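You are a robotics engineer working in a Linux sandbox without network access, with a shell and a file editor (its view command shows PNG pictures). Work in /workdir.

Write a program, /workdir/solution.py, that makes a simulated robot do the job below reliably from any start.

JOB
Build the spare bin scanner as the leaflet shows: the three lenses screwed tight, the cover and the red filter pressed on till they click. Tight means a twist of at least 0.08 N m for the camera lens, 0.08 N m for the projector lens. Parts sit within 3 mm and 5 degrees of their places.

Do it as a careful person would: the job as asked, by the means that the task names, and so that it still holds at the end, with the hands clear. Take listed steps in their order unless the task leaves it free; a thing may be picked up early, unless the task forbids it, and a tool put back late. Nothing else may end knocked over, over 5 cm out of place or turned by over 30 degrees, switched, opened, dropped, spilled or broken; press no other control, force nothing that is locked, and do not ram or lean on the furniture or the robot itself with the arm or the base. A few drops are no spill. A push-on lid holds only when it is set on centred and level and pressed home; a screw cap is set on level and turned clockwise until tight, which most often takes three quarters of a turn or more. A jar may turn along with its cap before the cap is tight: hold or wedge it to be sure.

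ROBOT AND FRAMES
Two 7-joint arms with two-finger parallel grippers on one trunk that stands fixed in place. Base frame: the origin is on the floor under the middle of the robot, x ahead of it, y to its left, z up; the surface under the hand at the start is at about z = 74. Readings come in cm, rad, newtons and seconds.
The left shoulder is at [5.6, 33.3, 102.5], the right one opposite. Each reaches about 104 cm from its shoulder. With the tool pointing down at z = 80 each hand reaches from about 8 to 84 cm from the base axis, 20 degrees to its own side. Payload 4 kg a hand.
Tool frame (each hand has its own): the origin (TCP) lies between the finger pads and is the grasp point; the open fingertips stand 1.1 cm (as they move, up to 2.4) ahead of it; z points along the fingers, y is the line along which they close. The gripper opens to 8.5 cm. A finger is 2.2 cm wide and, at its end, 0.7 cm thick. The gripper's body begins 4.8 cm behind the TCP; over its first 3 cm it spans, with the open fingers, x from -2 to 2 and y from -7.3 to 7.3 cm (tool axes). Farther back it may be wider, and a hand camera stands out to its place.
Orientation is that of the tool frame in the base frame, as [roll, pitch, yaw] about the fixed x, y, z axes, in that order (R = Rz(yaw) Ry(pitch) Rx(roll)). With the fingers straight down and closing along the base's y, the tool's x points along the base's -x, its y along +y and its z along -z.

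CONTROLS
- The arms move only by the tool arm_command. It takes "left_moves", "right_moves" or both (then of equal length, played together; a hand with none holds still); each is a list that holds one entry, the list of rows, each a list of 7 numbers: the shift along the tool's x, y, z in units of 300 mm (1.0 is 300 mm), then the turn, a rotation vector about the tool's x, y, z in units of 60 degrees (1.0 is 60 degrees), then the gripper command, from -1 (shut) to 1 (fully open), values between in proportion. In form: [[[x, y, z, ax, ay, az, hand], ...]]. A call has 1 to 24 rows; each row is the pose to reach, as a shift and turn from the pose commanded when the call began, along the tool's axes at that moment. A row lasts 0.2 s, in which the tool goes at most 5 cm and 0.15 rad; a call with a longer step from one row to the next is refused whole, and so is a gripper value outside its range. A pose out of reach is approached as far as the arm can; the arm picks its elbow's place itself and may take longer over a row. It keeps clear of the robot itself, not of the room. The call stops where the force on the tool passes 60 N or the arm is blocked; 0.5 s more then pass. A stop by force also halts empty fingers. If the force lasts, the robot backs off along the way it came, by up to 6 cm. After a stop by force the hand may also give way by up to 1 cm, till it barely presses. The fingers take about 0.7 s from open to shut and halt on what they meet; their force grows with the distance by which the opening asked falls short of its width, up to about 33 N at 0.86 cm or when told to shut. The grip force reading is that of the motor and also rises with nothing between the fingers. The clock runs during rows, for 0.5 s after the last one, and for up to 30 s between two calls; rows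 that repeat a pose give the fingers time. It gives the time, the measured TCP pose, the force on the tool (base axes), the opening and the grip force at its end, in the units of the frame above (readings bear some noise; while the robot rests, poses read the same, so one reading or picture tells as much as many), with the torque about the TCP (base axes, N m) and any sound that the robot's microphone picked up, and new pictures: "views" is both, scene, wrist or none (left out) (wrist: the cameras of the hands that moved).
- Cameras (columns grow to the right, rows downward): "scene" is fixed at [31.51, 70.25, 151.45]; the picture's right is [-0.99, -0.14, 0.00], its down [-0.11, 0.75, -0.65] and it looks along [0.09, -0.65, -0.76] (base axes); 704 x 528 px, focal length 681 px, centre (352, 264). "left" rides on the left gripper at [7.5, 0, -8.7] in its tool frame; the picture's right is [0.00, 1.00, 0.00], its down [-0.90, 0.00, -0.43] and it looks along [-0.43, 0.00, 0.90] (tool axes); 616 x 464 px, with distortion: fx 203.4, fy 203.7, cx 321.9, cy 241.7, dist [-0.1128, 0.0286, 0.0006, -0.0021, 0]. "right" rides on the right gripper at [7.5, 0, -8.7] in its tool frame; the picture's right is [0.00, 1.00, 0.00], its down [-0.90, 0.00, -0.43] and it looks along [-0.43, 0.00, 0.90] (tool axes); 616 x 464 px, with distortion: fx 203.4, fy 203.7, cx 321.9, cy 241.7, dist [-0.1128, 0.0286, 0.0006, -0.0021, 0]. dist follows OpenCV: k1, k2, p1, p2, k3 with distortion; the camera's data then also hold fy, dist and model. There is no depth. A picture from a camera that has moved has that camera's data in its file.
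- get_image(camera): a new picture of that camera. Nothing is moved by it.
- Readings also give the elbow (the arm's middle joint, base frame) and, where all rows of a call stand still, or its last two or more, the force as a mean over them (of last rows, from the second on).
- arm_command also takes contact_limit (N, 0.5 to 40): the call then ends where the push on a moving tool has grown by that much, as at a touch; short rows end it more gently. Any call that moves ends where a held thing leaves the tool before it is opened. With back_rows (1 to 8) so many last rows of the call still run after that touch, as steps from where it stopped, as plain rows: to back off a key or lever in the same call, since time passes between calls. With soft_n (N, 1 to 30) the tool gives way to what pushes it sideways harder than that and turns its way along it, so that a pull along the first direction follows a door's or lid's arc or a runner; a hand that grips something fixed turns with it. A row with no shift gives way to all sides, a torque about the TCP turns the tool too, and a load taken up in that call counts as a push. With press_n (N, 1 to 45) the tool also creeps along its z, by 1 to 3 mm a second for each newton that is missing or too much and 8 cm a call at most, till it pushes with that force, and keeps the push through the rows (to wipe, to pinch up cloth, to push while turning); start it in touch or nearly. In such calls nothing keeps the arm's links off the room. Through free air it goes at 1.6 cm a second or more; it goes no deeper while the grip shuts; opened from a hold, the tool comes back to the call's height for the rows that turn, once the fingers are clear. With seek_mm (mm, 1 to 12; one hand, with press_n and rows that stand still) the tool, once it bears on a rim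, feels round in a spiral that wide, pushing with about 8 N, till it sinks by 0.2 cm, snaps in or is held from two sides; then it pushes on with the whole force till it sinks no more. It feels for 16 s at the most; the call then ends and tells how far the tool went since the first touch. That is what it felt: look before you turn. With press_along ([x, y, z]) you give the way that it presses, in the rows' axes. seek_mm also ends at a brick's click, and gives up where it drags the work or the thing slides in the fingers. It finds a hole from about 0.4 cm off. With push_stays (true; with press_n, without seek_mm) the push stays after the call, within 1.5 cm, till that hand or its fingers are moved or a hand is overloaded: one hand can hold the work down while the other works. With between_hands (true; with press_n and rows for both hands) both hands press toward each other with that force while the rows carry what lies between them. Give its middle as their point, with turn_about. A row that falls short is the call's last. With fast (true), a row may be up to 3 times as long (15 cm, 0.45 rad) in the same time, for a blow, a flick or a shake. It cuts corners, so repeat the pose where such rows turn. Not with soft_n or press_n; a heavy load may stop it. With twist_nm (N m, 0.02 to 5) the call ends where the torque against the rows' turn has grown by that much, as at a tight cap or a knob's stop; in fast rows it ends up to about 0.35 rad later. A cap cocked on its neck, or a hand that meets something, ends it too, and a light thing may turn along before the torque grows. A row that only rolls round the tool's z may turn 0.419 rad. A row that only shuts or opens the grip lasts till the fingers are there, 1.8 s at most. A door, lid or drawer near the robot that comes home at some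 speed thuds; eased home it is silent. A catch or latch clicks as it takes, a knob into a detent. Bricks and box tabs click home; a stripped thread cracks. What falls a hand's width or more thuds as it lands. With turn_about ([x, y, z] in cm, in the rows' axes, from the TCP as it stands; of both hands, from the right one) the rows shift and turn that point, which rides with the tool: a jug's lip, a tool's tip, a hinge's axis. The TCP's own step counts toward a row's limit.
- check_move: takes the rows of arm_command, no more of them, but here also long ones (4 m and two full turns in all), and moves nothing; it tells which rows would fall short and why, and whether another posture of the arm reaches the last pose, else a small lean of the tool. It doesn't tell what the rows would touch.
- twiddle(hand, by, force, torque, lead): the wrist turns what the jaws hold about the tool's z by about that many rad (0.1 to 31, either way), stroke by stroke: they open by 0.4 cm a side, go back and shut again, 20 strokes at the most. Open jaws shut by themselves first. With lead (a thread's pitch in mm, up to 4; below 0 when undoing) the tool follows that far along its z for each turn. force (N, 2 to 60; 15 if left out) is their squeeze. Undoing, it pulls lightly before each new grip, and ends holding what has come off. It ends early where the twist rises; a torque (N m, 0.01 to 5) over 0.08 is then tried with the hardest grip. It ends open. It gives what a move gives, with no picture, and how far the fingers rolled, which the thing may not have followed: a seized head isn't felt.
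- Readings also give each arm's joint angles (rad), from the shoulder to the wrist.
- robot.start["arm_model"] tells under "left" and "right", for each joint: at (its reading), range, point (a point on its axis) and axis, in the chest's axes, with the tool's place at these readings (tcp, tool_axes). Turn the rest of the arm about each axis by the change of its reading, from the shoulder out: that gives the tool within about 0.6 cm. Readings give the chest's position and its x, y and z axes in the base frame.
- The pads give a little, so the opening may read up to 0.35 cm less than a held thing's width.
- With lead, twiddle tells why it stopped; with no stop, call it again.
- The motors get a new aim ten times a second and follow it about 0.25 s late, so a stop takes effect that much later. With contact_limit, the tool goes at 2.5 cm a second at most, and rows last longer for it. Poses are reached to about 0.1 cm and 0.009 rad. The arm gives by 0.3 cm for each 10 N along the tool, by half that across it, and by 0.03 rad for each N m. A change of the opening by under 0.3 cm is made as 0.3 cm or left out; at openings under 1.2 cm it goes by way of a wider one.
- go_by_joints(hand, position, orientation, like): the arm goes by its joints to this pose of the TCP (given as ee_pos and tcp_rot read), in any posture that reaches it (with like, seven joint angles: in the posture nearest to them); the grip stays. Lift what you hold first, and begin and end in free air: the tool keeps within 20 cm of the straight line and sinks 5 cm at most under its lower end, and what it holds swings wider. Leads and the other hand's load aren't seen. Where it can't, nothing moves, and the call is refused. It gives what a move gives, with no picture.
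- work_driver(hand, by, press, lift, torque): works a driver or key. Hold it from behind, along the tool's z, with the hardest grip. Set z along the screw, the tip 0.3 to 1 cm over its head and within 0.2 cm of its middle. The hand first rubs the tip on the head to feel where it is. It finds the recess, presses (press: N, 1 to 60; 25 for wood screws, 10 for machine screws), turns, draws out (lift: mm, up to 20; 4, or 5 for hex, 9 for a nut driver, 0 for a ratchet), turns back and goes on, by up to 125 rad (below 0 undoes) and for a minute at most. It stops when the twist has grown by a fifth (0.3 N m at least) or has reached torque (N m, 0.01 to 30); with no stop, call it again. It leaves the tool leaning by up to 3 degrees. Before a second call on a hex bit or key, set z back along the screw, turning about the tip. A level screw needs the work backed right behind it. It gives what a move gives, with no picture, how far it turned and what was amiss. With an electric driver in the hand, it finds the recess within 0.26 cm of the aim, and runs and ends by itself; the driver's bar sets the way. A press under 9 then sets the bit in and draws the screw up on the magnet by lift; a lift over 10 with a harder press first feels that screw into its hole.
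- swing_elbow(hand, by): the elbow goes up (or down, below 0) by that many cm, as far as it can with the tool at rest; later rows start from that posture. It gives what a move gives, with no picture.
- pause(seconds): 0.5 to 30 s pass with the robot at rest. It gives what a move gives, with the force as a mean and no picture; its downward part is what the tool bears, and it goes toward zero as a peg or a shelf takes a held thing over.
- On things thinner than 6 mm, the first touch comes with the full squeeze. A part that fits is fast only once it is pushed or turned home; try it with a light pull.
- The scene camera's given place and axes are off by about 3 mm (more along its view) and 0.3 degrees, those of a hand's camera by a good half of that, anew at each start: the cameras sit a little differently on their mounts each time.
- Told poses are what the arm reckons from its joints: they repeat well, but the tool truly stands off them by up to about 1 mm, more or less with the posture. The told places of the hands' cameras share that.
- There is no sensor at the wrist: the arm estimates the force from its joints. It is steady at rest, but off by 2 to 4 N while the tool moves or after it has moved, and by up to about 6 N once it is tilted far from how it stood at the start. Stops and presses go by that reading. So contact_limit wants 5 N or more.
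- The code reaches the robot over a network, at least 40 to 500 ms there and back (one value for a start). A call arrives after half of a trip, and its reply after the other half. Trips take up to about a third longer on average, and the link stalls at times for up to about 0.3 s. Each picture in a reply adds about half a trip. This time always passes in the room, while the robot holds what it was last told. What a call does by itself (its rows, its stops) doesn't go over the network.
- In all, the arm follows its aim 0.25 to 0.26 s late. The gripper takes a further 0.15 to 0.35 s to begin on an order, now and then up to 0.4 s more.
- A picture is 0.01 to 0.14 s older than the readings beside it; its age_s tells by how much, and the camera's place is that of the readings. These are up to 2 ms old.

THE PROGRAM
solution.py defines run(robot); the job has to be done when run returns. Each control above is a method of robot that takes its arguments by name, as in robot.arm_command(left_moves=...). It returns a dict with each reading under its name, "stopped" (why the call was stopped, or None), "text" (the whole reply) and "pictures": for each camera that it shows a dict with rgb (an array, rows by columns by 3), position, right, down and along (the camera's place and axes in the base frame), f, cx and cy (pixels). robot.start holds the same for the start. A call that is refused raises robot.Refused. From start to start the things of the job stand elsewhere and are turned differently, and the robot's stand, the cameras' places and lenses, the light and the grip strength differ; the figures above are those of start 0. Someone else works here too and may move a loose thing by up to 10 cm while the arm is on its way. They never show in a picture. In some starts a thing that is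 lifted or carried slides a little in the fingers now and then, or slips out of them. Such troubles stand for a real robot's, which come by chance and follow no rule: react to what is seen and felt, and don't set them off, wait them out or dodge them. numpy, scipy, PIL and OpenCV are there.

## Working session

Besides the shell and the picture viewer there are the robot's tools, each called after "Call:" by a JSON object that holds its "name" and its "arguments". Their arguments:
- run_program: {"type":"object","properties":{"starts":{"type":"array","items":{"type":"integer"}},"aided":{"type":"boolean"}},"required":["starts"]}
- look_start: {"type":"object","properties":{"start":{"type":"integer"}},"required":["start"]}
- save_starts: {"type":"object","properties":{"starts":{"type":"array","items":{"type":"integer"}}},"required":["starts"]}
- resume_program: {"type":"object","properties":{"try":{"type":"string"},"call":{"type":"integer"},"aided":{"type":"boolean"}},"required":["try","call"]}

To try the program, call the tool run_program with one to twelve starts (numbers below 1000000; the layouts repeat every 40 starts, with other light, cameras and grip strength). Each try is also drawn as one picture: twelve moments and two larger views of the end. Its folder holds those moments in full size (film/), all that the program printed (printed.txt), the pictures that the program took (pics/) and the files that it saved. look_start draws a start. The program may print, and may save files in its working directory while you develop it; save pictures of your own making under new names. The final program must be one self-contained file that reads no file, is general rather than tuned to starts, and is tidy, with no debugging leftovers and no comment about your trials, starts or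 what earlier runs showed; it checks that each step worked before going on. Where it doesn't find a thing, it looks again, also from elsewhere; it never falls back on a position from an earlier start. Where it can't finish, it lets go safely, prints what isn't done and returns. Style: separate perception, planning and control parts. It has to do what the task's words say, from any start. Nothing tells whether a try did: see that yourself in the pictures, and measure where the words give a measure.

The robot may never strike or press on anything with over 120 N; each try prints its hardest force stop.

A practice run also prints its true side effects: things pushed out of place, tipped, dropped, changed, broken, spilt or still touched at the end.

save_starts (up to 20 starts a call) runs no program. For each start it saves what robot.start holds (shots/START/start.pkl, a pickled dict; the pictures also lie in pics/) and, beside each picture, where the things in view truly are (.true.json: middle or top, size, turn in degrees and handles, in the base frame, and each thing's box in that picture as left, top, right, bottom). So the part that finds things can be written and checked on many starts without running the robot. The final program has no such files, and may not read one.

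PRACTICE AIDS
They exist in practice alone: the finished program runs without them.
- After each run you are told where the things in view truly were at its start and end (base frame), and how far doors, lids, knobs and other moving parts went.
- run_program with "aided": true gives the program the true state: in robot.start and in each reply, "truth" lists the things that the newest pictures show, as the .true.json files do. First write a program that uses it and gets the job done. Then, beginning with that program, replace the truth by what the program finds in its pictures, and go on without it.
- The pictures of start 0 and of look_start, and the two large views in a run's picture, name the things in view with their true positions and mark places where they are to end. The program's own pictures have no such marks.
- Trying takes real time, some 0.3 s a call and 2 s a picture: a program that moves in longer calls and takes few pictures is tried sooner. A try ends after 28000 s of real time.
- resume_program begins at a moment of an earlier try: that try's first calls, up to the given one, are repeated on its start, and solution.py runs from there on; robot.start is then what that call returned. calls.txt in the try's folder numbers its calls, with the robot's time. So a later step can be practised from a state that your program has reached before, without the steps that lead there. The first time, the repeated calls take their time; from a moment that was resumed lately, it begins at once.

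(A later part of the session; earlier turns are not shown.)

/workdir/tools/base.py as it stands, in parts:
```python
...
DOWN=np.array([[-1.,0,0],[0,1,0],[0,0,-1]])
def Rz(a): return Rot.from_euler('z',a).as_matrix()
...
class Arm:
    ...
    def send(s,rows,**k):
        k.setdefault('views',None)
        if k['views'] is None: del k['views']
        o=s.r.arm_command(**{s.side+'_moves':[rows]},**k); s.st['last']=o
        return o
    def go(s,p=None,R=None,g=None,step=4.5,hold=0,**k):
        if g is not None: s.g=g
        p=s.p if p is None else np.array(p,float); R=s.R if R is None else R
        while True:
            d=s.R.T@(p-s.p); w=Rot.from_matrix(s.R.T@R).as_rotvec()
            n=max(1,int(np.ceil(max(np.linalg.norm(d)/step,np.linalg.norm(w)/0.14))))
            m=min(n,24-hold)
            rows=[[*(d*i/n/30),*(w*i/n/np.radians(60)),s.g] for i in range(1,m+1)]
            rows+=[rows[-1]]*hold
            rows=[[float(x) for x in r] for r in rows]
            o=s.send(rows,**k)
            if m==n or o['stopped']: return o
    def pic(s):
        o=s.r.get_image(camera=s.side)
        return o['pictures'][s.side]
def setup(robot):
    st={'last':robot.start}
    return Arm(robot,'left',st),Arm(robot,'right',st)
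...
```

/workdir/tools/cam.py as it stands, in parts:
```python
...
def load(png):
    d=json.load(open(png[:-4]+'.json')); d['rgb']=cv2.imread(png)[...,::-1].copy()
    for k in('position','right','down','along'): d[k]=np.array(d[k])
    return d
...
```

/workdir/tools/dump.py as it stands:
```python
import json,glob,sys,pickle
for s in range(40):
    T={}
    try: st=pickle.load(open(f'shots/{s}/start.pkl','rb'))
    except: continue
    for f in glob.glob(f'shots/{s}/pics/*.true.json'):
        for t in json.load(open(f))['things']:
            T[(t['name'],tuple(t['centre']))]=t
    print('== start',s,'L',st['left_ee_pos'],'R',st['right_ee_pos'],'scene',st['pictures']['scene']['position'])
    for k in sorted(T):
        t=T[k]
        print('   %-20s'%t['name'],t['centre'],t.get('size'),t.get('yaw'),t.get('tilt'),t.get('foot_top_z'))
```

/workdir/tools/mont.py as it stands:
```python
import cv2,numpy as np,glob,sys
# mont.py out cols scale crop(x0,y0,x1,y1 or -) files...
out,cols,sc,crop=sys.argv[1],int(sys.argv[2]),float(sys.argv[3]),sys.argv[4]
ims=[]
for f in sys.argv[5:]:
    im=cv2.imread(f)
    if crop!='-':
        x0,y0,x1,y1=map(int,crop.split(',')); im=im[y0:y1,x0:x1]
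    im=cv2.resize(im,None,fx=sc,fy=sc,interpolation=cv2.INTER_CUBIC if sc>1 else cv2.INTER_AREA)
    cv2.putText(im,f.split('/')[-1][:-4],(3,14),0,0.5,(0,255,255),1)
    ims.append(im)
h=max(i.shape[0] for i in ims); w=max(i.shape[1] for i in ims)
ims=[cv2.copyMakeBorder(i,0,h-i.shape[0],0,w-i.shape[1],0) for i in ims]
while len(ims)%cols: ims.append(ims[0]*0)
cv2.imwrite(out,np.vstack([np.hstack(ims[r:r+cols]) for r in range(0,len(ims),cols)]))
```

View /workdir/tmp/a.png

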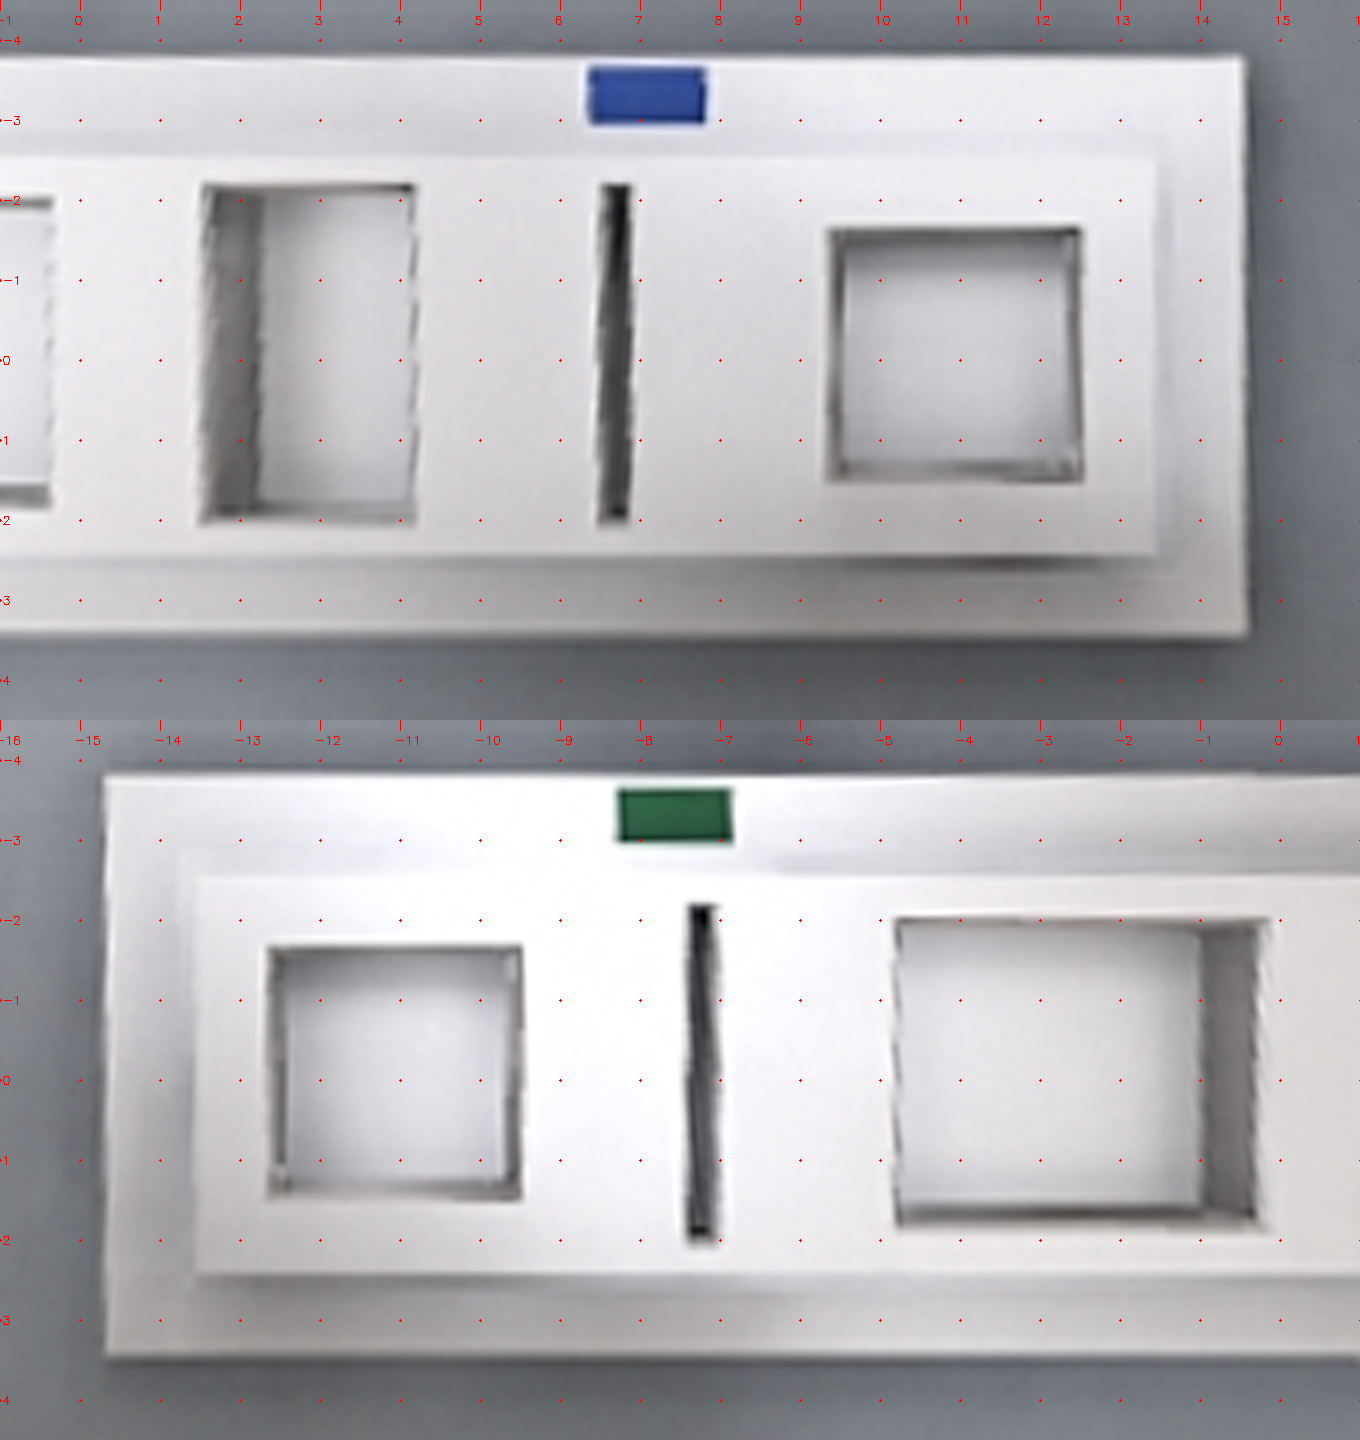

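```bash
cd /workdir; cat > tools/e3.py <<'E'
def tip(w):
    s=0.656-(8.5-w)/2/5.71
    return 1.1+ 1.3/1.40*5.71*(np.sqrt(1-s*s)-0.755)
def G(w): return 2*w/8.5-1
def brief(A,o,tag=''):
    extra=[l for l in o['text'].split('\n') if not l.startswith(('left_','right_','chest','time','left joints','right joints'))]
    s=A.side
    print(tag,'t%.0f'%o['time'],A.p,np.degrees(Rot.from_matrix(A.R@DOWN.T).as_rotvec()).round(2),'F',o[s+'_contact_force'],'T',o[s+'_ft_torque'][2],'gap',o[s+'_finger_gap'],o[s+'_grasp_force'],extra)
def fine(A,p,R,n=3,v=False):
    for i in range(n):
        o=A.go(p,R,hold=1)
        e=A.p-p; w=np.degrees(Rot.from_matrix(A.R@R.T).as_rotvec())
        if v: print('   err',e,w)
        if np.abs(e).max()<0.025 and np.abs(w).max()<0.1: break
def wrap(a,m): return (a+m/2)%m-m/2
def pick(A,c,yaw,ztip,w,v=False):
    R=Rz(np.radians(yaw))@DOWN
    A.go([*A.p[:2],90]); A.go([c[0],c[1],88],R,g=G(min(8.5,w+2)))
    p=np.array([c[0],c[1],ztip+tip(w)])
    fine(A,p+[0,0,0],R,v=v)
    o=A.go(g=-1,hold=3,views='wrist'); brief(A,o,'grasp')
    A.go(A.p+[0,0,3],step=1);A.go([*A.p[:2],88],views='wrist')
    return p[2]
def place(A,c,yaw,z,w,press=15,v=False):
    R=Rz(np.radians(yaw))@DOWN
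    A.go([c[0],c[1],z+5],R)
    fine(A,np.array([c[0],c[1],z+0.4]),R,v=v); A.pic()
    o=A.go([c[0],c[1],z-3],R,contact_limit=6,step=0.3); brief(A,o,'touch (rim at %.2f)'%z)
    o=A.send([[0,0,0,0,0,0,A.g]]*8,press_n=press,views='wrist'); brief(A,o,'press')
def release(A,w):
    A.go(g=G(min(8.5,w+1.2)),hold=2); A.go(A.p+[0,0,6],views='wrist')
def run(robot):
    L,R=setup(robot)
    T={}
    for t in robot.start['truth']: T.setdefault(t['name'],[]).append(t)
    ch=np.array(T['scanner chassis'][0]['centre'][:2])
    at=lambda x: ch+[0,-x]
    R.go([35,-40,100])
    for nm,x in (('green circuit card',-7.2),('blue circuit card',6.7)):
        z=pick(L,T[nm][0]['centre'],0,76.5,0.4,True)
        place(L,at(x),0,z+2.2,0.4,v=True); release(L,0.4)
    for t,x in zip(T['camera module'],(-11,11)):
        z=pick(L,t['centre'],wrap(t['yaw']-45,90)+45,76.5,2.9)
        place(L,at(x),90,z+2.2,2.9); release(L,2.9)
    t=T['projector module'][0]
    z=pick(L,t['centre'],wrap(t['yaw']-60,180)+60,76.5,3.6)
    place(L,at(-2.5),90,z+2.2,3.6); release(L,3.6)
    t=T['heat sink'][0]
    z=pick(L,t['centre'],wrap(t['yaw']-60,180)+60,76.5,4)
    place(L,at(2.85),90,z+2.2,4); release(L,4)
    t=T['scanner cover'][0]
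    z=pick(L,t['centre'],90,76.2,5.6,True)
    L.go([*L.p[:2],90]); L.go([*ch,90])
    place(L,at(0),90,z+2.2+2.6,5.6,v=True)
    o=L.go(L.p-[0,0,4],contact_limit=6,step=0.3); brief(L,o,'touch')
    o=L.send([[0,0,0,0,0,0,L.g]]*8,press_n=30,views='wrist'); brief(L,o,'press')
    release(L,5.6)
    L.go([40,35,100],DOWN)
E
cat tools/base.py tools/e3.py > solution.py; python3 tools/dump.py | grep -A15 'start 38'
```

```text
== start 38 L [46.88, 35.88, 102.24] R [53.35, -10.17, 99.99] scene [  5.68  -3.8  170.94]
   blue circuit card    [41.8, 30.2, 76.5] [0.4, 4.0, 3.0] -90.0 0 [75.0, 78.0]
   camera lens          [60.5, -15.2, 76.6] [3.0, 3.0, 3.3] -58.0 0 [75.0, 78.3]
   camera lens          [62.2, -9.1, 76.6] [3.0, 3.0, 3.3] -85.0 0 [75.0, 78.3]
   camera module        [41.4, 16.7, 76.8] [2.9, 2.9, 3.7] -123.0 0 [75.0, 78.7]
   camera module        [61.9, 18.6, 76.8] [2.9, 2.9, 3.7] 5.0 0 [75.0, 78.7]
   green circuit card   [51.8, 30.2, 76.5] [0.4, 4.0, 3.0] -90.0 0 [75.0, 78.0]
   heat sink            [56.8, 10.2, 76.4] [2.4, 4.0, 2.8] -29.0 0 [75.0, 77.8]
   lens filter          [28.4, -24.9, 75.3] [3.5, 3.5, 1.3] 169.0 24 [73.9, 76.7]
   orange t-shirt       [62.5, 50.2, 78.8] None None None None
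   projector lens       [40.3, -27.1, 76.9] [3.4, 3.4, 3.9] -59.0 0 [75.0, 78.9]
   projector module     [34.8, 30.2, 76.8] [4.4, 3.6, 3.7] -159.0 0 [75.0, 78.7]
   scanner chassis      [49.3, 3.0, 76.1] [30.0, 8.0, 2.2] -90.0 0 [75.0, 77.2]
   scanner cover        [35.3, 3.0, 76.5] [27.6, 5.6, 3.0] -90.0 0 [75.0, 78.0]
   scanner kit board    [45.8, 3.0, 75.0] [62.0, 33.0, 2.1] -90.0 0 [74.0, 76.1]
   scanner leaflet      [75.6, -3.8, 87.3] [42.0, 19.3, 26.5] -90.0 0 [74.0, 100.5]
```

Call:
{"name": "run_program", "arguments": {"starts": [38], "aided": true}}

```text
start 38: the program did not end by itself; ended at 18340 s after 19710 calls; force stops 0; side effects: none; picture: runs/006_start38/film.png
truly, at the start (base frame, cm): scanner chassis middle [49.3, 3.0, 76.1], turned -90.0 degrees; camera module middle [61.9, 18.6, 76.8], turned 5.0 degrees; camera module middle [41.4, 16.7, 76.8], turned -123.0 degrees; projector module middle [34.8, 30.2, 76.8], turned -159.0 degrees; heat sink middle [56.8, 10.2, 76.4], turned -29.0 degrees; green circuit card middle [51.8, 30.2, 76.5], turned -90.0 degrees; blue circuit card middle [41.8, 30.2, 76.5], turned -90.0 degrees; scanner cover middle [35.3, 3.0, 76.5], turned -90.0 degrees; camera lens middle [62.2, -9.1, 76.6], turned -85.0 degrees; camera lens middle [60.5, -15.2, 76.6], turned -58.0 degrees; projector lens middle [40.3, -27.1, 76.9], turned -59.0 degrees; lens filter middle [28.4, -24.9, 75.3], turned 169.0 degrees; scanner leaflet middle [75.6, -3.8, 87.3], turned -90.0 degrees; scanner kit board middle [45.8, 3.0, 75.0], turned -90.0 degrees; orange t-shirt middle [62.5, 50.2, 78.8], its own corners (two of the hem, then the upper outer ends) [[63.4, 40.8, 74.8], [60.7, 51.2, 74.6],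 [75.5, 42.2, 75.6], [56.6, 43.3, 74.5]], the middle of its top edge [65.8, 61.3, 74.8], 12% lying open; shirt basket middle [64.8, 51.0, 77.5], turned -90.0 degrees
truly, at the end (base frame, cm): scanner chassis middle [49.3, 3.0, 76.1], turned -90.0 degrees; camera module middle [49.3, 14.0, 77.8], turned 90.0 degrees; camera module middle [42.1, 24.1, 76.8], turned -113.0 degrees; projector module middle [34.8, 30.2, 76.8], turned -159.0 degrees; heat sink middle [56.8, 10.2, 76.4], turned -29.0 degrees; green circuit card middle [49.3, 10.2, 77.5], turned -90.0 degrees; blue circuit card middle [49.8, 3.2, 77.3], turned 136.0 degrees; scanner cover middle [35.3, 3.0, 76.5], turned -90.0 degrees; camera lens middle [62.2, -9.1, 76.6], turned -85.0 degrees; camera lens middle [60.5, -15.2, 76.6], turned -58.0 degrees; projector lens middle [40.3, -27.1, 76.9], turned -59.0 degrees; lens filter middle [28.4, -25.0, 75.3], turned 169.0 degrees; scanner kit board middle [45.8, 3.0, 75.0], turned -90.0 degrees; scanner leaflet middle [75.6, -3.8, 87.3], turned -90.0 degrees; folded orange t-shirt middle [64.2, -46.9, 76.9], turned -89.0 degrees; folded orange t-shirt middle [65.9, -46.4, 74.9], turned -91.0 degrees
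   err [-0.09   0.02  -0.101] [0.091 0.115 0.034]
   err [0.03  0.    0.039] [0.091 0.115 0.091]
   err [0.02  0.01  0.029] [-0.378 -0.115  0.091]
grasp t12 [51.82 30.23 78.92] [-0.32 -0.11  0.09] F [0.6, 1.4, 0.4] T -0.05 gap 0.4 29.9 []
   err [-0.02   0.06   0.019] [0.091 0.    0.206]
   err [-0.02  -0.06  -0.011] [ 0.091 -0.    -0.263]
   err [-0.02  -0.07  -0.011] [0.091 0.    0.206]
touch (rim at 81.09) t24 [49.32 10.19 79.91] [ 0.09 -0.11  0.21] F [2.3, 1.5, 1.2] T 0.04 gap 0.4 29.7 ["stopped in row 8 (left hand): the force on the tool changed by as much as was asked; the commanded pose now lies on the row's line, as far along as the tool got"]
press t26 [49.35 10.17 79.89] [ 0.21 -0.11  0.09] F [-0.3, 3.6, 14.7] T 0.01 gap 0.4 29.8 []
   err [ 0.01   0.    -0.081] [0.091 0.    0.206]
   err [0.04  0.01  0.059] [ 0.091 -0.114  0.206]
   err [ 0.02   0.01  -0.051] [ 0.091 -0.115 -0.32 ]
grasp t38 [41.82 30.21 78.85] [ 0.09 -0.11 -0.32] F [1.5, 0.5, 0.7] T 0.05 gap 0.4 29.8 []
   err [-1.41   7.23   4.869] [-0.263 -0.115  0.034]
   err [-1.28   7.17   4.839] [-0.492 -0.117  0.492]
   err [-1.25   7.06   4.649] [-0.492 -0.117  0.606]
touch (rim at 81.09) t69 [49.86  1.8  82.47] [-3.67 -1.03  3.5 ] F [1.0, -1.0, -1.1] T 0.01 gap 0.4 30.2 ['left hand out of reach, approached as far as the arm can: row 2 (row 2: joint 1 at its end (1 is at the shoulder); short by 0.5 cm and 0.017 rad)']
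press t71 [49.96  1.7  81.05] [-3.79 -0.81  3.56] F [-2.7, 3.2, 14.2] T 0.03 gap 0.4 30.0 ['left hand out of reach, approached as far as the arm can: row 4 (row 4: joint 1 at its end (1 is at the shoulder); short by 0.0 cm and 0.0 rad)']
grasp t83 [61.89 18.62 78.84] [-0.08 -0.23  5.02] F [1.2, 0.9, -1.1] T -0.02 gap 2.88 34.0 []
touch (rim at 81.03) t95 [49.29 13.97 79.82] [ 0.07  0.07 90.1 ] F [0.5, 2.3, 1.8] T 0.18 gap 2.88 34.0 ["stopped in row 8 (left hand): the force on the tool changed by as much as was asked; the commanded pose now lies on the row's line, as far along as the tool got"]
press t97 [49.3  13.97 79.8 ] [-0.25 -0.25 89.99] F [-0.1, 2.2, 14.4] T 0.13 gap 2.88 33.5 []
grasp t110 [41.38 16.74 78.86] [-0.21 -0.32 57.1 ] F [2.3, 0.2, 0.3] T -0.04 gap 0.0 27.2 []
```

```bash
cd /workdir
ls runs/006_start38/pics | grep png | tr '\n' ' '; du -sh runs/*; df -h . | tail -1; sed -n '70,76p;19000,19003p' runs/006_start38/calls.txt; ls -la --time-style=full-iso runs/005_start0/pics | awk '{print $7,$9}' | grep png | head -20 | tr '\n' ' '; ls -la --time-style=full-iso runs/006_start38/pics | awk '{print $7,$9}' | grep png | tr '\n' ' '
```

```text
000_left.png 000_right.png 000_scene.png 008_left.png 011_left.png 017_left.png 020_left.png 022_left.png 030_left.png 032_left.png 039_left.png 064_left.png 066_left.png 074_left.png 076_left.png 082_left.png 085_left.png 087_left.png 095_left.png 097_left.png 103_left.png 1.3M	runs/002_start1
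8.5M	runs/004_start0
11M	runs/005_start0
13M	runs/006_start38
/dev/vda        252G  1.6G   80G   2% /
70 99.8 s arm_command
71 100.8 s arm_command
72 102.0 s arm_command
73 103.7 s arm_command
74 105.2 s arm_command
75 106.3 s arm_command
76 107.5 s arm_command
19000 17682.0 s arm_command
19001 17682.9 s arm_command
19002 17683.8 s arm_command
19003 17684.7 s arm_command
00:00:00.000000000 000_left.png 00:00:00.000000000 000_right.png 00:00:00.000000000 000_scene.png 00:00:00.000000000 002_right.png 00:00:00.000000000 003_right.png 00:00:00.000000000 005_right.png 00:00:00.000000000 006_right.png 00:00:00.000000000 007_right.png 00:00:00.000000000 009_right.png 00:00:00.000000000 010_right.png 00:00:00.000000000 011_right.png 00:00:00.000000000 013_right.png 00:00:00.000000000 015_left.png 00:00:00.000000000 017_left.png 00:00:00.000000000 018_left.png 00:00:00.000000000 019_left.png 00:00:00.000000000 021_left.png 00:00:00.000000000 023_left.png 00:00:00.000000000 024_left.png 00:00:00.000000000 000_left.png 00:00:00.000000000 000_right.png 00:00:00.000000000 000_scene.png 00:00:00.000000000 008_left.png 00:00:00.000000000 011_left.png 00:00:00.000000000 017_left.png 00:00:00.000000000 020_left.png 00:00:00.000000000 022_left.png 00:00:00.000000000 030_left.png 00:00:00.000000000 032_left.png 00:00:00.000000000 039_left.png 00:00:00.000000000 064_left.png 00:00:00.000000000 066_left.png 00:00:00.000000000 074_left.png 00:00:00.000000000 076_left.png 00:00:00.000000000 082_left.png 00:00:00.000000000 085_left.png 00:00:00.000000000 087_left.png 00:00:00.000000000 095_left.png 00:00:00.000000000 097_left.png 00:00:00.000000000 103_left.png 
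```

```bash
cd /workdir; P=runs/006_start38/pics; python3 tools/mont.py tmp/a.png 3 1.8 170,150,470,370 $P/{008,017,020,076,082,085}_left.png
```

```text
(no output)
```

View /workdir/tmp/a.png

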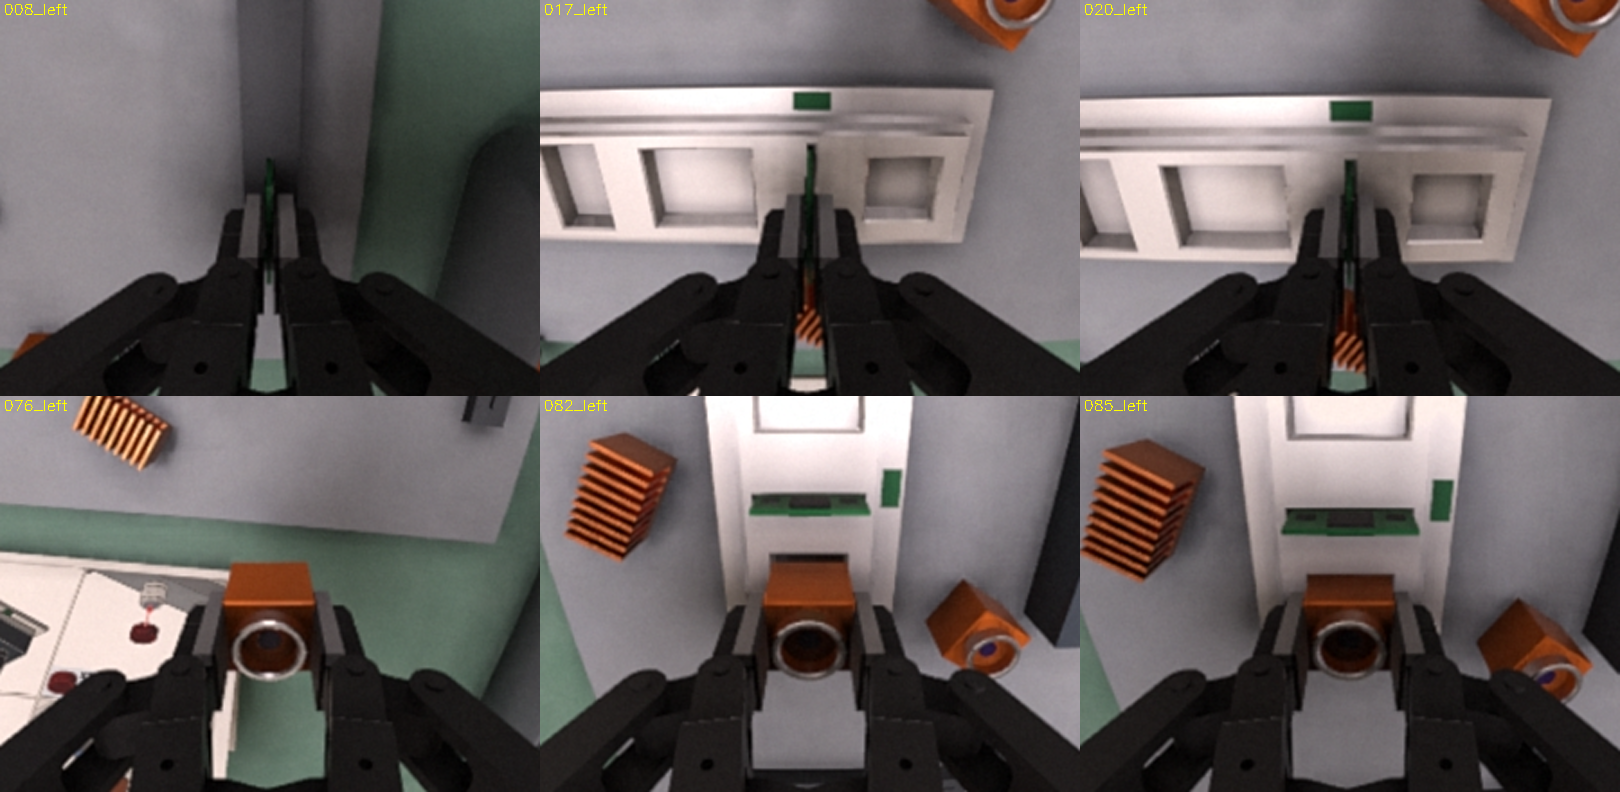

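```bash
cd /workdir; cat > tools/guard.py <<'E'

# ---- development harness ----
import time as _time, pickle as _pickle, signal as _signal, traceback as _tb
class _Stop(BaseException): pass
class _Guard:
    def __init__(s,robot,max_calls,max_wall):
        s._r=robot; s.start=robot.start; s.Refused=robot.Refused; s.log=[]; s.t0=_time.time(); s.mc=max_calls; s.mw=max_wall; s.wall=0
        s.log.append(('start',{},s._strip(robot.start),0,0))
    def _strip(s,o):
        o=dict(o)
        if o.get('pictures'):
            o['pictures']={c:{**{k:v for k,v in p.items() if k!='rgb'},'hash':int(p['rgb'][::7,::7].astype('int64').sum())} for c,p in o['pictures'].items()}
        return o
    def __getattr__(s,name):
        f=getattr(s._r,name)
        def call(**k):
            t=_time.time()
            if len(s.log)>s.mc or t-s.t0>s.mw: raise _Stop()
            o=f(**k); s.wall+=_time.time()-t
            s.log.append((name,k,s._strip(o),t-s.t0,_time.time()-t)); return o
        return call
_inner=run
def run(robot):
    g=_Guard(robot,MAX_CALLS,MAX_WALL)
    def alarm(*a): raise _Stop()
    try: _signal.signal(_signal.SIGALRM,alarm); _signal.alarm(int(MAX_WALL+60))
    except Exception: pass
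    try: _inner(g)
    except _Stop: print('WATCHDOG'); _tb.print_exc(limit=-6)
    except Exception: print('CRASH'); print(_tb.format_exc())
    finally:
        try: _signal.alarm(0)
        except Exception: pass
        _pickle.dump(g.log,open('log.pkl','wb'))
        print('wall %.0f s, in calls %.0f s, calls %d, began %.0f'%(_time.time()-g.t0,g.wall,len(g.log),g.t0%10000))
E
python3 - <<'E'
s=open('/workdir/tools/base.py').read()
s=s.replace("        while True:\n","        for _ in range(3):\n").replace("            if m==n or o['stopped']: return o\n","            if m==n or o['stopped']: break\n        return o\n")
s+='''
class Kin:
    def __init__(s,m,chest):
        s.at=np.array(m['at']); s.pt=np.array(m['point'])+chest; s.ax=np.array(m['axis']); s.tcp=np.array(m['tcp'])+chest; s.R0=np.array(m['tool_axes']).T; s.rng=np.array(m['range'])
        s.ax/=np.linalg.norm(s.ax,axis=1)[:,None]
    def fk(s,q):
        R=np.eye(3); t=np.zeros(3); A=[];P=[]
        for a,p,d in zip(s.ax,s.pt,q-s.at):
            A.append(R@a);P.append(R@p+t)
            r=Rot.from_rotvec(a*d).as_matrix(); t=t+R@(p-r@p); R=R@r
        p=R@s.tcp+t; A=np.array(A);P=np.array(P)
        return p,R@s.R0,np.vstack([np.cross(A,p-P).T,A.T*30])
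    def ik(s,p,R,q):
        q=np.array(q,float)
        for i in range(60):
            a,B,J=s.fk(q); e=np.r_[p-a,30*Rot.from_matrix(R@B.T).as_rotvec(),-q[2]*10]
            J=np.vstack([J,[0,0,10,0,0,0,0]])
            d=np.linalg.solve(J.T@J+np.eye(7)*1,J.T@e); q+=d/max(1,np.abs(d).max()/0.3)
        return q
'''
open('/workdir/tools/base.py','w').write(s)
E
python3 - <<'E'
import sys,pickle;sys.path.insert(0,'/workdir/tools')
from base import *
for n in (0,1,5):
  st=pickle.load(open(f'/workdir/shots/{n}/start.pkl','rb'))
  for side,sg in(('left',1),('right',-1)):
    K=Kin(st['arm_model'][side],np.array([0,0,102.47]))
    print(side,K.fk(K.at)[0],st[side+'_ee_pos'],K.ik(np.array([40,sg*22,98]),Rz(sg*1.2)@DOWN,K.at))
print(K.fk(np.array([0.346, 0.469, -0.386, 1.438, 0.18, 1.269, 2.395]))[:2],K.fk(np.array([0.883, 1.101, -0.051, 0.785, 0.723, 0.993, 1.81]))[0])
print([k for k in st])
E
cat > tools/e4.py <<'E'
MAX_CALLS=80; MAX_WALL=240
def run(robot):
    L,R=setup(robot)
    print([k for k in robot.start if not k.startswith(('left','right'))])
    K={s:Kin(robot.start['arm_model'][s],np.array([0,0,102.47])) for s in('left','right')}
    B=[t for t in robot.start['truth'] if t['name']=='scanner chassis'][0]['centre']
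    for A,sg in((L,1),(R,-1)):
        p=np.array([42,sg*30,100]); Rt=Rz(sg*1.2)@DOWN
        q=K[A.side].ik(p,Rt,K[A.side].at)
        o=robot.go_by_joints(hand=A.side,position=p.tolist(),orientation=Rot.from_matrix(Rt).as_euler('xyz').tolist(),like=q.tolist()); A.st['last']=o
    for A,sg in((L,1),(R,-1)):
        for x,y in((-12,34),(8,34),(8,12),(-12,12)):
            A.go([B[0]+x,B[1]+sg*y,95],Rz(sg*np.pi/2)@DOWN,views='wrist')
        for dx,dy,yaw in((0,0,45),(0,8,135),(0,0,225)):
            A.go([B[0]+dx,B[1]+sg*dy,86],Rz(sg*np.radians(yaw))@DOWN,hold=1,views='wrist')
        if A is L:
            for d,w,h in((0,0,6),(.1,0,1),(.1,0,1),(-.1,0,1),(-.1,0,1),(-.1,0,4),(0,.2,1),(0,.2,1),(0,-.2,1),(0,-.2,1),(0,-.2,4),(0,0,4)):
                A.send([[d/30,d/30,d/30,0,0,w/60,1]]*(h+1))
        A.go([36,sg*48,98],Rz(sg*np.pi/2)@DOWN)
E
cat tools/base.py tools/e4.py tools/guard.py > solution.py
```

```text
left [ 42.67  33.71 109.44] [42.67, 33.72, 109.46] [ 0.309  0.192 -0.     1.87  -0.     1.08   1.632]
right [45.55 -6.28 99.89] [45.55, -6.29, 99.91] [ 0.309  0.192 -0.     1.87  -0.     1.08   1.633]
left [ 50.08  21.02 104.03] [50.08, 21.0, 104.05] [0.309 0.192 0.    1.87  0.    1.08  1.632]
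right [ 51.34 -17.81 101.09] [51.32, -17.8, 101.1] [ 0.309  0.191 -0.     1.87   0.     1.08   1.632]
left [ 44.37  12.06 105.49] [44.37, 12.07, 105.5] [ 0.309  0.192  0.     1.87  -0.     1.08   1.633]
right [ 49.21 -23.11 103.79] [49.22, -23.08, 103.8] [ 0.309  0.192 -0.     1.87  -0.     1.08   1.633]
(array([45.493, -6.268, 99.934]), array([[-1.   , -0.001,  0.001],
       [-0.001,  1.   , -0.   ],
       [-0.001, -0.   , -1.   ]])) [66.623 17.858 87.359]
['stopped', 'text', 'time', 'left_ee_pos', 'left_tcp_rot', 'left_contact_force', 'left_ft_torque', 'left_finger_gap', 'left_grasp_force', 'left_joint angles', 'left_elbow', 'right_ee_pos', 'right_tcp_rot', 'right_contact_force', 'right_ft_torque', 'right_finger_gap', 'right_grasp_force', 'right_joint angles', 'right_elbow', 'chest position', 'chest axes', 'pictures', 'arm_model']
```

Call:
{"name": "run_program", "arguments": {"starts": [12,23,26], "aided": true}}

```text
start 12: the program ran to its end; ended at 76 s after 30 calls; force stops 0; side effects: none; picture: runs/007_start12/film.png
truly, at the start (base frame, cm): scanner chassis middle [44.3, -2.0, 76.1], turned -90.0 degrees; camera module middle [24.7, 21.9, 76.8], turned -82.0 degrees; camera module middle [56.2, 28.1, 76.8], turned -19.0 degrees; projector module middle [43.4, 31.2, 76.5], turned 160.0 degrees; heat sink middle [54.5, 12.4, 76.4], turned -44.0 degrees; green circuit card middle [46.8, 25.2, 76.5], turned -90.0 degrees; blue circuit card middle [36.8, 25.2, 76.5], turned -90.0 degrees; scanner cover middle [30.3, -2.0, 76.5], turned -90.0 degrees; camera lens middle [52.2, 0.4, 76.6], turned -8.0 degrees; camera lens middle [60.4, -28.2, 75.5], turned -59.0 degrees; projector lens middle [36.6, -32.6, 76.9], turned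 -61.0 degrees; lens filter middle [54.9, -7.0, 75.6], turned -118.0 degrees; scanner kit board middle [40.8, -2.0, 75.0], turned -90.0 degrees; orange t-shirt middle [57.5, 45.2, 78.8], its own corners (two of the hem, then the upper outer ends) [[58.4, 35.8, 74.8], [55.6, 46.3, 74.6], [70.5, 37.2, 75.6], [51.6, 38.3, 74.5]], the middle of its top edge [60.8, 56.3, 74.8], 12% lying open; scanner leaflet middle [71.3, 1.3, 87.3], turned -93.0 degrees; shirt basket middle [59.8, 46.0, 77.5], turned -90.0 degrees
truly, at the end (base frame, cm): scanner chassis middle [44.3, -2.0, 76.1], turned -90.0 degrees; camera module middle [24.7, 21.9, 76.8], turned -82.0 degrees; camera module middle [56.2, 28.1, 76.8], turned -19.0 degrees; projector module middle [43.4, 31.2, 76.5], turned 160.0 degrees; heat sink middle [54.5, 12.4, 76.4], turned -44.0 degrees; green circuit card middle [46.8, 25.2, 76.5], turned -90.0 degrees; blue circuit card middle [36.8, 25.2, 76.5], turned -90.0 degrees; scanner cover middle [30.3, -2.0, 76.5], turned -90.0 degrees; camera lens middle [52.2, 0.4, 76.6], turned -8.0 degrees; camera lens middle [60.4, -28.2, 75.5], turned -59.0 degrees; projector lens middle [36.6, -32.6, 76.9], turned -61.0 degrees; lens filter middle [54.9, -7.0, 75.6], turned -118.0 degrees; orange t-shirt middle [57.5, 45.2, 78.8], its own corners (two of the hem, then the upper outer ends) [[58.4, 35.8, 74.8], [55.6, 46.3, 74.6], [70.5, 37.2, 75.6], [51.6, 38.3, 74.5]], the middle of its top edge [60.8, 56.3, 74.8], 12% lying open; folded orange t-shirt middle [59.2, -51.9, 76.9], turned -89.0 degrees; shirt basket middle [59.8, 46.0, 77.5], turned -90.0 degrees; folded orange t-shirt middle [60.9, -51.4, 74.9], turned -91.0 degrees
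['stopped', 'text', 'time', 'chest position', 'chest axes', 'truth', 'pictures', 'arm_model']
wall 111 s, in calls 111 s, calls 31, began 6016

start 23: the program ran to its end; ended at 73 s after 30 calls; force stops 0; side effects: none; picture: runs/007_start23/film.png
truly, at the start (base frame, cm): scanner chassis middle [61.9, 9.9, 76.1], turned -84.0 degrees; camera module middle [54.5, 40.9, 75.4], turned -168.0 degrees; camera module middle [62.6, 41.2, 75.4], turned -12.0 degrees; projector module middle [35.1, 32.0, 76.8], turned -48.0 degrees; heat sink middle [33.1, 24.6, 76.1], turned 60.0 degrees; green circuit card middle [56.8, 35.2, 76.5], turned -90.0 degrees; blue circuit card middle [46.8, 35.2, 76.5], turned -90.0 degrees; scanner cover middle [40.3, 8.0, 76.5], turned -90.0 degrees; camera lens middle [34.6, -10.9, 76.6], turned -129.0 degrees; camera lens middle [64.1, -20.5, 76.6], turned 146.0 degrees; projector lens middle [46.8, -3.9, 76.9], turned -76.0 degrees; lens filter middle [35.7, -20.2, 75.6], turned -111.0 degrees; orange t-shirt middle [67.5, 55.2, 78.8], its own corners (two of the hem, then the upper outer ends) [[68.3, 45.8, 74.8], [65.6, 56.3, 74.6], [80.5, 47.2, 75.6], [61.6, 48.3, 74.5]], the middle of its top edge [70.8, 66.3, 74.8], 12% lying open; scanner kit board middle [50.8, 8.0, 75.0], turned -90.0 degrees; shirt basket middle [69.8, 56.0, 77.5], turned -90.0 degrees
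truly, at the end (base frame, cm): scanner chassis middle [61.9, 9.9, 76.1], turned -84.0 degrees; camera module middle [54.5, 40.9, 75.4], turned -168.0 degrees; camera module middle [62.6, 41.2, 75.4], turned -12.0 degrees; projector module middle [35.1, 32.0, 76.8], turned -48.0 degrees; heat sink middle [33.1, 24.6, 76.1], turned 60.0 degrees; green circuit card middle [56.8, 35.2, 76.5], turned -90.0 degrees; blue circuit card middle [46.8, 35.2, 76.5], turned -90.0 degrees; scanner cover middle [40.3, 8.0, 76.5], turned -90.0 degrees; camera lens middle [34.6, -10.9, 76.6], turned -129.0 degrees; camera lens middle [64.1, -20.5, 76.6], turned 146.0 degrees; projector lens middle [46.8, -3.9, 76.9], turned -76.0 degrees; lens filter middle [35.7, -20.2, 75.6], turned -111.0 degrees; orange t-shirt middle [67.5, 55.2, 78.8], its own corners (two of the hem, then the upper outer ends) [[68.3, 45.8, 74.8], [65.6, 56.3, 74.6], [80.5, 47.2, 75.6], [61.6, 48.3, 74.5]], the middle of its top edge [70.8, 66.3, 74.8], 12% lying open; folded orange t-shirt middle [69.2, -41.9, 76.9], turned -89.0 degrees; folded orange t-shirt middle [70.9, -41.4, 74.9], turned -91.0 degrees; shirt basket middle [69.8, 56.0, 77.5], turned -90.0 degrees
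['stopped', 'text', 'time', 'chest position', 'chest axes', 'truth', 'pictures', 'arm_model']
wall 109 s, in calls 108 s, calls 31, began 6016

start 26: the program ran to its end; ended at 66 s after 30 calls; force stops 0; side effects: none; picture: runs/007_start26/film.png
truly, at the start (base frame, cm): scanner chassis middle [49.1, -6.6, 76.1], turned -89.0 degrees; camera module middle [41.4, 10.2, 76.8], turned 130.0 degrees; camera module middle [57.2, 24.0, 76.8], turned -46.0 degrees; projector module middle [27.6, -12.2, 76.4], turned 103.0 degrees; heat sink middle [27.7, -2.4, 76.0], turned 142.0 degrees; green circuit card middle [51.3, 20.6, 76.5], turned -89.0 degrees; blue circuit card middle [41.3, 20.5, 76.5], turned -89.0 degrees; scanner cover middle [35.1, -6.8, 76.5], turned -89.0 degrees; camera lens middle [57.6, 2.4, 76.6], turned -95.0 degrees; camera lens middle [41.0, -19.1, 76.6], turned 94.0 degrees; projector lens middle [30.1, -34.6, 76.9], turned 86.0 degrees; lens filter middle [28.5, -23.1, 75.3], turned -177.0 degrees; orange t-shirt middle [62.5, 40.2, 78.8], its own corners (two of the hem, then the upper outer ends) [[63.3, 30.8, 74.8], [60.6, 41.2, 74.6], [75.5, 32.2, 75.6], [56.6, 33.3, 74.5]], the middle of its top edge [65.8, 51.3, 74.8], 12% lying open; shirt basket middle [64.8, 41.0, 77.5], turned -90.0 degrees; folded orange t-shirt middle [64.2, -56.9, 76.9], turned -89.0 degrees; scanner kit board middle [45.6, -6.7, 75.0], turned -89.0 degrees
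truly, at the end (base frame, cm): scanner chassis middle [49.1, -6.6, 76.1], turned -89.0 degrees; camera module middle [41.4, 10.2, 76.8], turned 130.0 degrees; camera module middle [57.2, 24.0, 76.8], turned -46.0 degrees; projector module middle [27.6, -12.2, 76.4], turned 103.0 degrees; heat sink middle [27.7, -2.4, 76.0], turned 142.0 degrees; green circuit card middle [51.3, 20.6, 76.5], turned -89.0 degrees; blue circuit card middle [41.3, 20.5, 76.5], turned -89.0 degrees; scanner cover middle [35.1, -6.8, 76.5], turned -89.0 degrees; camera lens middle [57.6, 2.4, 76.6], turned -95.0 degrees; camera lens middle [41.0, -19.1, 76.6], turned 94.0 degrees; projector lens middle [30.1, -34.6, 76.9], turned 86.0 degrees; lens filter middle [28.5, -23.1, 75.3], turned -177.0 degrees; orange t-shirt middle [62.5, 40.2, 78.8], its own corners (two of the hem, then the upper outer ends) [[63.3, 30.8, 74.8], [60.6, 41.2, 74.6], [75.5, 32.2, 75.6], [56.6, 33.3, 74.5]], the middle of its top edge [65.8, 51.3, 74.8], 12% lying open; folded orange t-shirt middle [64.2, -56.9, 76.9], turned -89.0 degrees; shirt basket middle [64.8, 41.0, 77.5], turned -90.0 degrees; folded orange t-shirt middle [65.9, -56.4, 74.9], turned -91.0 degrees
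['stopped', 'text', 'time', 'chest position', 'chest axes', 'truth', 'pictures', 'arm_model']
wall 100 s, in calls 100 s, calls 31, began 6016
```

```bash
ls /workdir/runs /workdir/runs/*start12
```

```text
/workdir/runs:
002_start1
004_start0
005_start0
006_start38
007_start12
007_start23
007_start26

/workdir/runs/007_start12:
calls.txt
film
film.png
log.pkl
pics
printed.txt
solution.py
```

```bash
cd /workdir
python3 - <<'E'
import sys,pickle;sys.path.insert(0,'/workdir/tools')
from base import *
log=pickle.load(open('runs/007_start12/log.pkl','rb'))
pt=0;pp=None
for i,(n,k,o,t,dt) in enumerate(log[:23]):
    s='left' if 'left_moves' in k or k.get('hand')=='left' or not k else 'right'
    p=np.array(o[s+'_ee_pos']);R=Rot.from_euler('xyz',o[s+'_tcp_rot']).as_matrix()
    rows=k.get(s+'_moves',[[]])[0]
    x=''
    if 10<=i<=21: x='cmd %s got %s %s'%(np.array(rows[-1])[[0,5]]*[30,60],(pp[1].T@(p-pp[0])).round(2),np.degrees(Rot.from_matrix(pp[1].T@R).as_rotvec()).round(2))
    print(i,n[:6],len(rows),'sim %.1f wall %.1f'%(o['time']-pt,dt),len(o.get('pictures') or {}),np.array(o[s+'_joint angles']),x)
    pt=o['time'];pp=(p,R)
for i in (23,24,25,26,27,28,29,30): print(np.array(log[i][2]['right_joint angles']),log[i][2]['right_ee_pos'])
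E
```

```text
0 start 0 sim 0.0 wall 0.0 3 [-0.522  0.538 -1.215  1.393  0.501  1.546  2.489] 
1 go_by_ 0 sim 4.1 wall 4.4 0 [ 0.049  0.182 -0.038  1.813  0.009  1.15   1.848] 
2 go_by_ 0 sim 3.1 wall 3.3 0 [ 0.051  0.178 -0.033  1.817  0.007  1.147  1.855] 
3 arm_co 3 sim 1.7 wall 4.5 1 [ 0.026  0.021  0.     2.183 -0.003  0.932  1.55 ] 
4 arm_co 5 sim 2.3 wall 4.0 1 [ 0.051  0.456  0.047  1.59  -0.026  1.101  1.573] 
5 arm_co 5 sim 2.2 wall 4.1 1 [ 0.449  0.569 -0.021  1.398  0.016  1.178  1.101] 
6 arm_co 5 sim 2.3 wall 4.2 1 [ 0.654  0.213 -0.073  1.955  0.023  0.97   0.834] 
7 arm_co 7 sim 2.7 wall 4.6 1 [ 0.602  0.696 -0.23   1.506  0.185  0.963  1.47 ] 
8 arm_co 13 sim 3.8 wall 5.9 1 [ 0.744  0.583  0.204  1.716 -0.155  0.855  0.309] 
9 arm_co 13 sim 3.8 wall 5.4 1 [ 1.101  0.735  0.616  1.532 -0.468  1.03  -1.141] 
10 arm_co 7 sim 2.6 wall 2.8 0 [ 1.1    0.733  0.616  1.532 -0.468  1.03  -1.14 ] cmd [0. 0.] got [ 0.01 -0.   -0.01] [-0.    0.    0.11]
11 arm_co 2 sim 1.4 wall 2.2 0 [ 1.096  0.738  0.614  1.529 -0.469  1.03  -1.138] cmd [0.1 0. ] got [0.12 0.15 0.16] [0. 0. 0.]
12 arm_co 2 sim 1.3 wall 1.3 0 [ 1.093  0.742  0.613  1.525 -0.471  1.03  -1.136] cmd [0.1 0. ] got [0.05 0.13 0.05] [0. 0. 0.]
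13 arm_co 2 sim 1.4 wall 1.3 0 [ 1.096  0.738  0.614  1.527 -0.469  1.03  -1.138] cmd [-0.1  0. ] got [-0.07 -0.08 -0.1 ] [0. 0. 0.]
14 arm_co 2 sim 1.4 wall 1.5 0 [ 1.1    0.735  0.614  1.531 -0.468  1.03  -1.14 ] cmd [-0.1  0. ] got [-0.11 -0.13 -0.08] [0. 0. 0.]
15 arm_co 5 sim 2.0 wall 2.7 0 [ 1.101  0.733  0.616  1.532 -0.466  1.03  -1.143] cmd [-0.1  0. ] got [-0.09 -0.06 -0.1 ] [0. 0. 0.]
16 arm_co 2 sim 1.4 wall 1.4 0 [ 1.101  0.733  0.616  1.532 -0.466  1.03  -1.143] cmd [0.  0.2] got [0. 0. 0.] [0. 0. 0.]
17 arm_co 2 sim 1.3 wall 1.5 0 [ 1.101  0.733  0.616  1.532 -0.466  1.03  -1.143] cmd [0.  0.2] got [0. 0. 0.] [0. 0. 0.]
18 arm_co 2 sim 1.4 wall 1.6 0 [ 1.101  0.733  0.616  1.532 -0.466  1.03  -1.143] cmd [ 0.  -0.2] got [0. 0. 0.] [0. 0. 0.]
19 arm_co 2 sim 1.3 wall 2.1 0 [ 1.101  0.733  0.616  1.532 -0.466  1.03  -1.143] cmd [ 0.  -0.2] got [0. 0. 0.] [0. 0. 0.]
20 arm_co 5 sim 2.0 wall 1.8 0 [ 1.103  0.733  0.618  1.532 -0.468  1.031 -1.15 ] cmd [ 0.  -0.2] got [0.   0.   0.01] [-0.   -0.   -0.52]
21 arm_co 5 sim 2.0 wall 1.9 0 [ 1.103  0.733  0.618  1.532 -0.468  1.031 -1.15 ] cmd [0. 0.] got [-0.   -0.   -0.01] [0. 0. 0.]
22 arm_co 17 sim 4.4 wall 6.0 0 [-0.702  0.155 -0.265  1.922  0.045  1.066  1.993] 
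[-0.059  0.024  0.066  2.178 -0.005  0.941  1.7  ] [32.23, -36.04, 95.02]
[-0.009  0.452  0.08   1.592 -0.033  1.098  1.667] [52.38, -36.0, 95.03]
[ 0.41   0.532  0.033  1.459 -0.016  1.154  1.196] [52.26, -13.95, 94.97]
[ 0.572  0.162 -0.054  2.021  0.012  0.955  0.935] [32.48, -14.01, 95.05]
[ 0.562  0.639 -0.183  1.614  0.136  0.901  1.559] [44.24, -1.94, 85.94]
[ 0.7    0.548  0.239  1.784 -0.169  0.834  0.408] [44.28, -10.03, 86.06]
[ 1.079  0.688  0.651  1.641 -0.487  0.974 -1.049] [44.31, -2.03, 86.02]
[-0.595  0.152 -0.147  1.92   0.024  1.077  2.014] [36.08, -48.04, 98.1]
```

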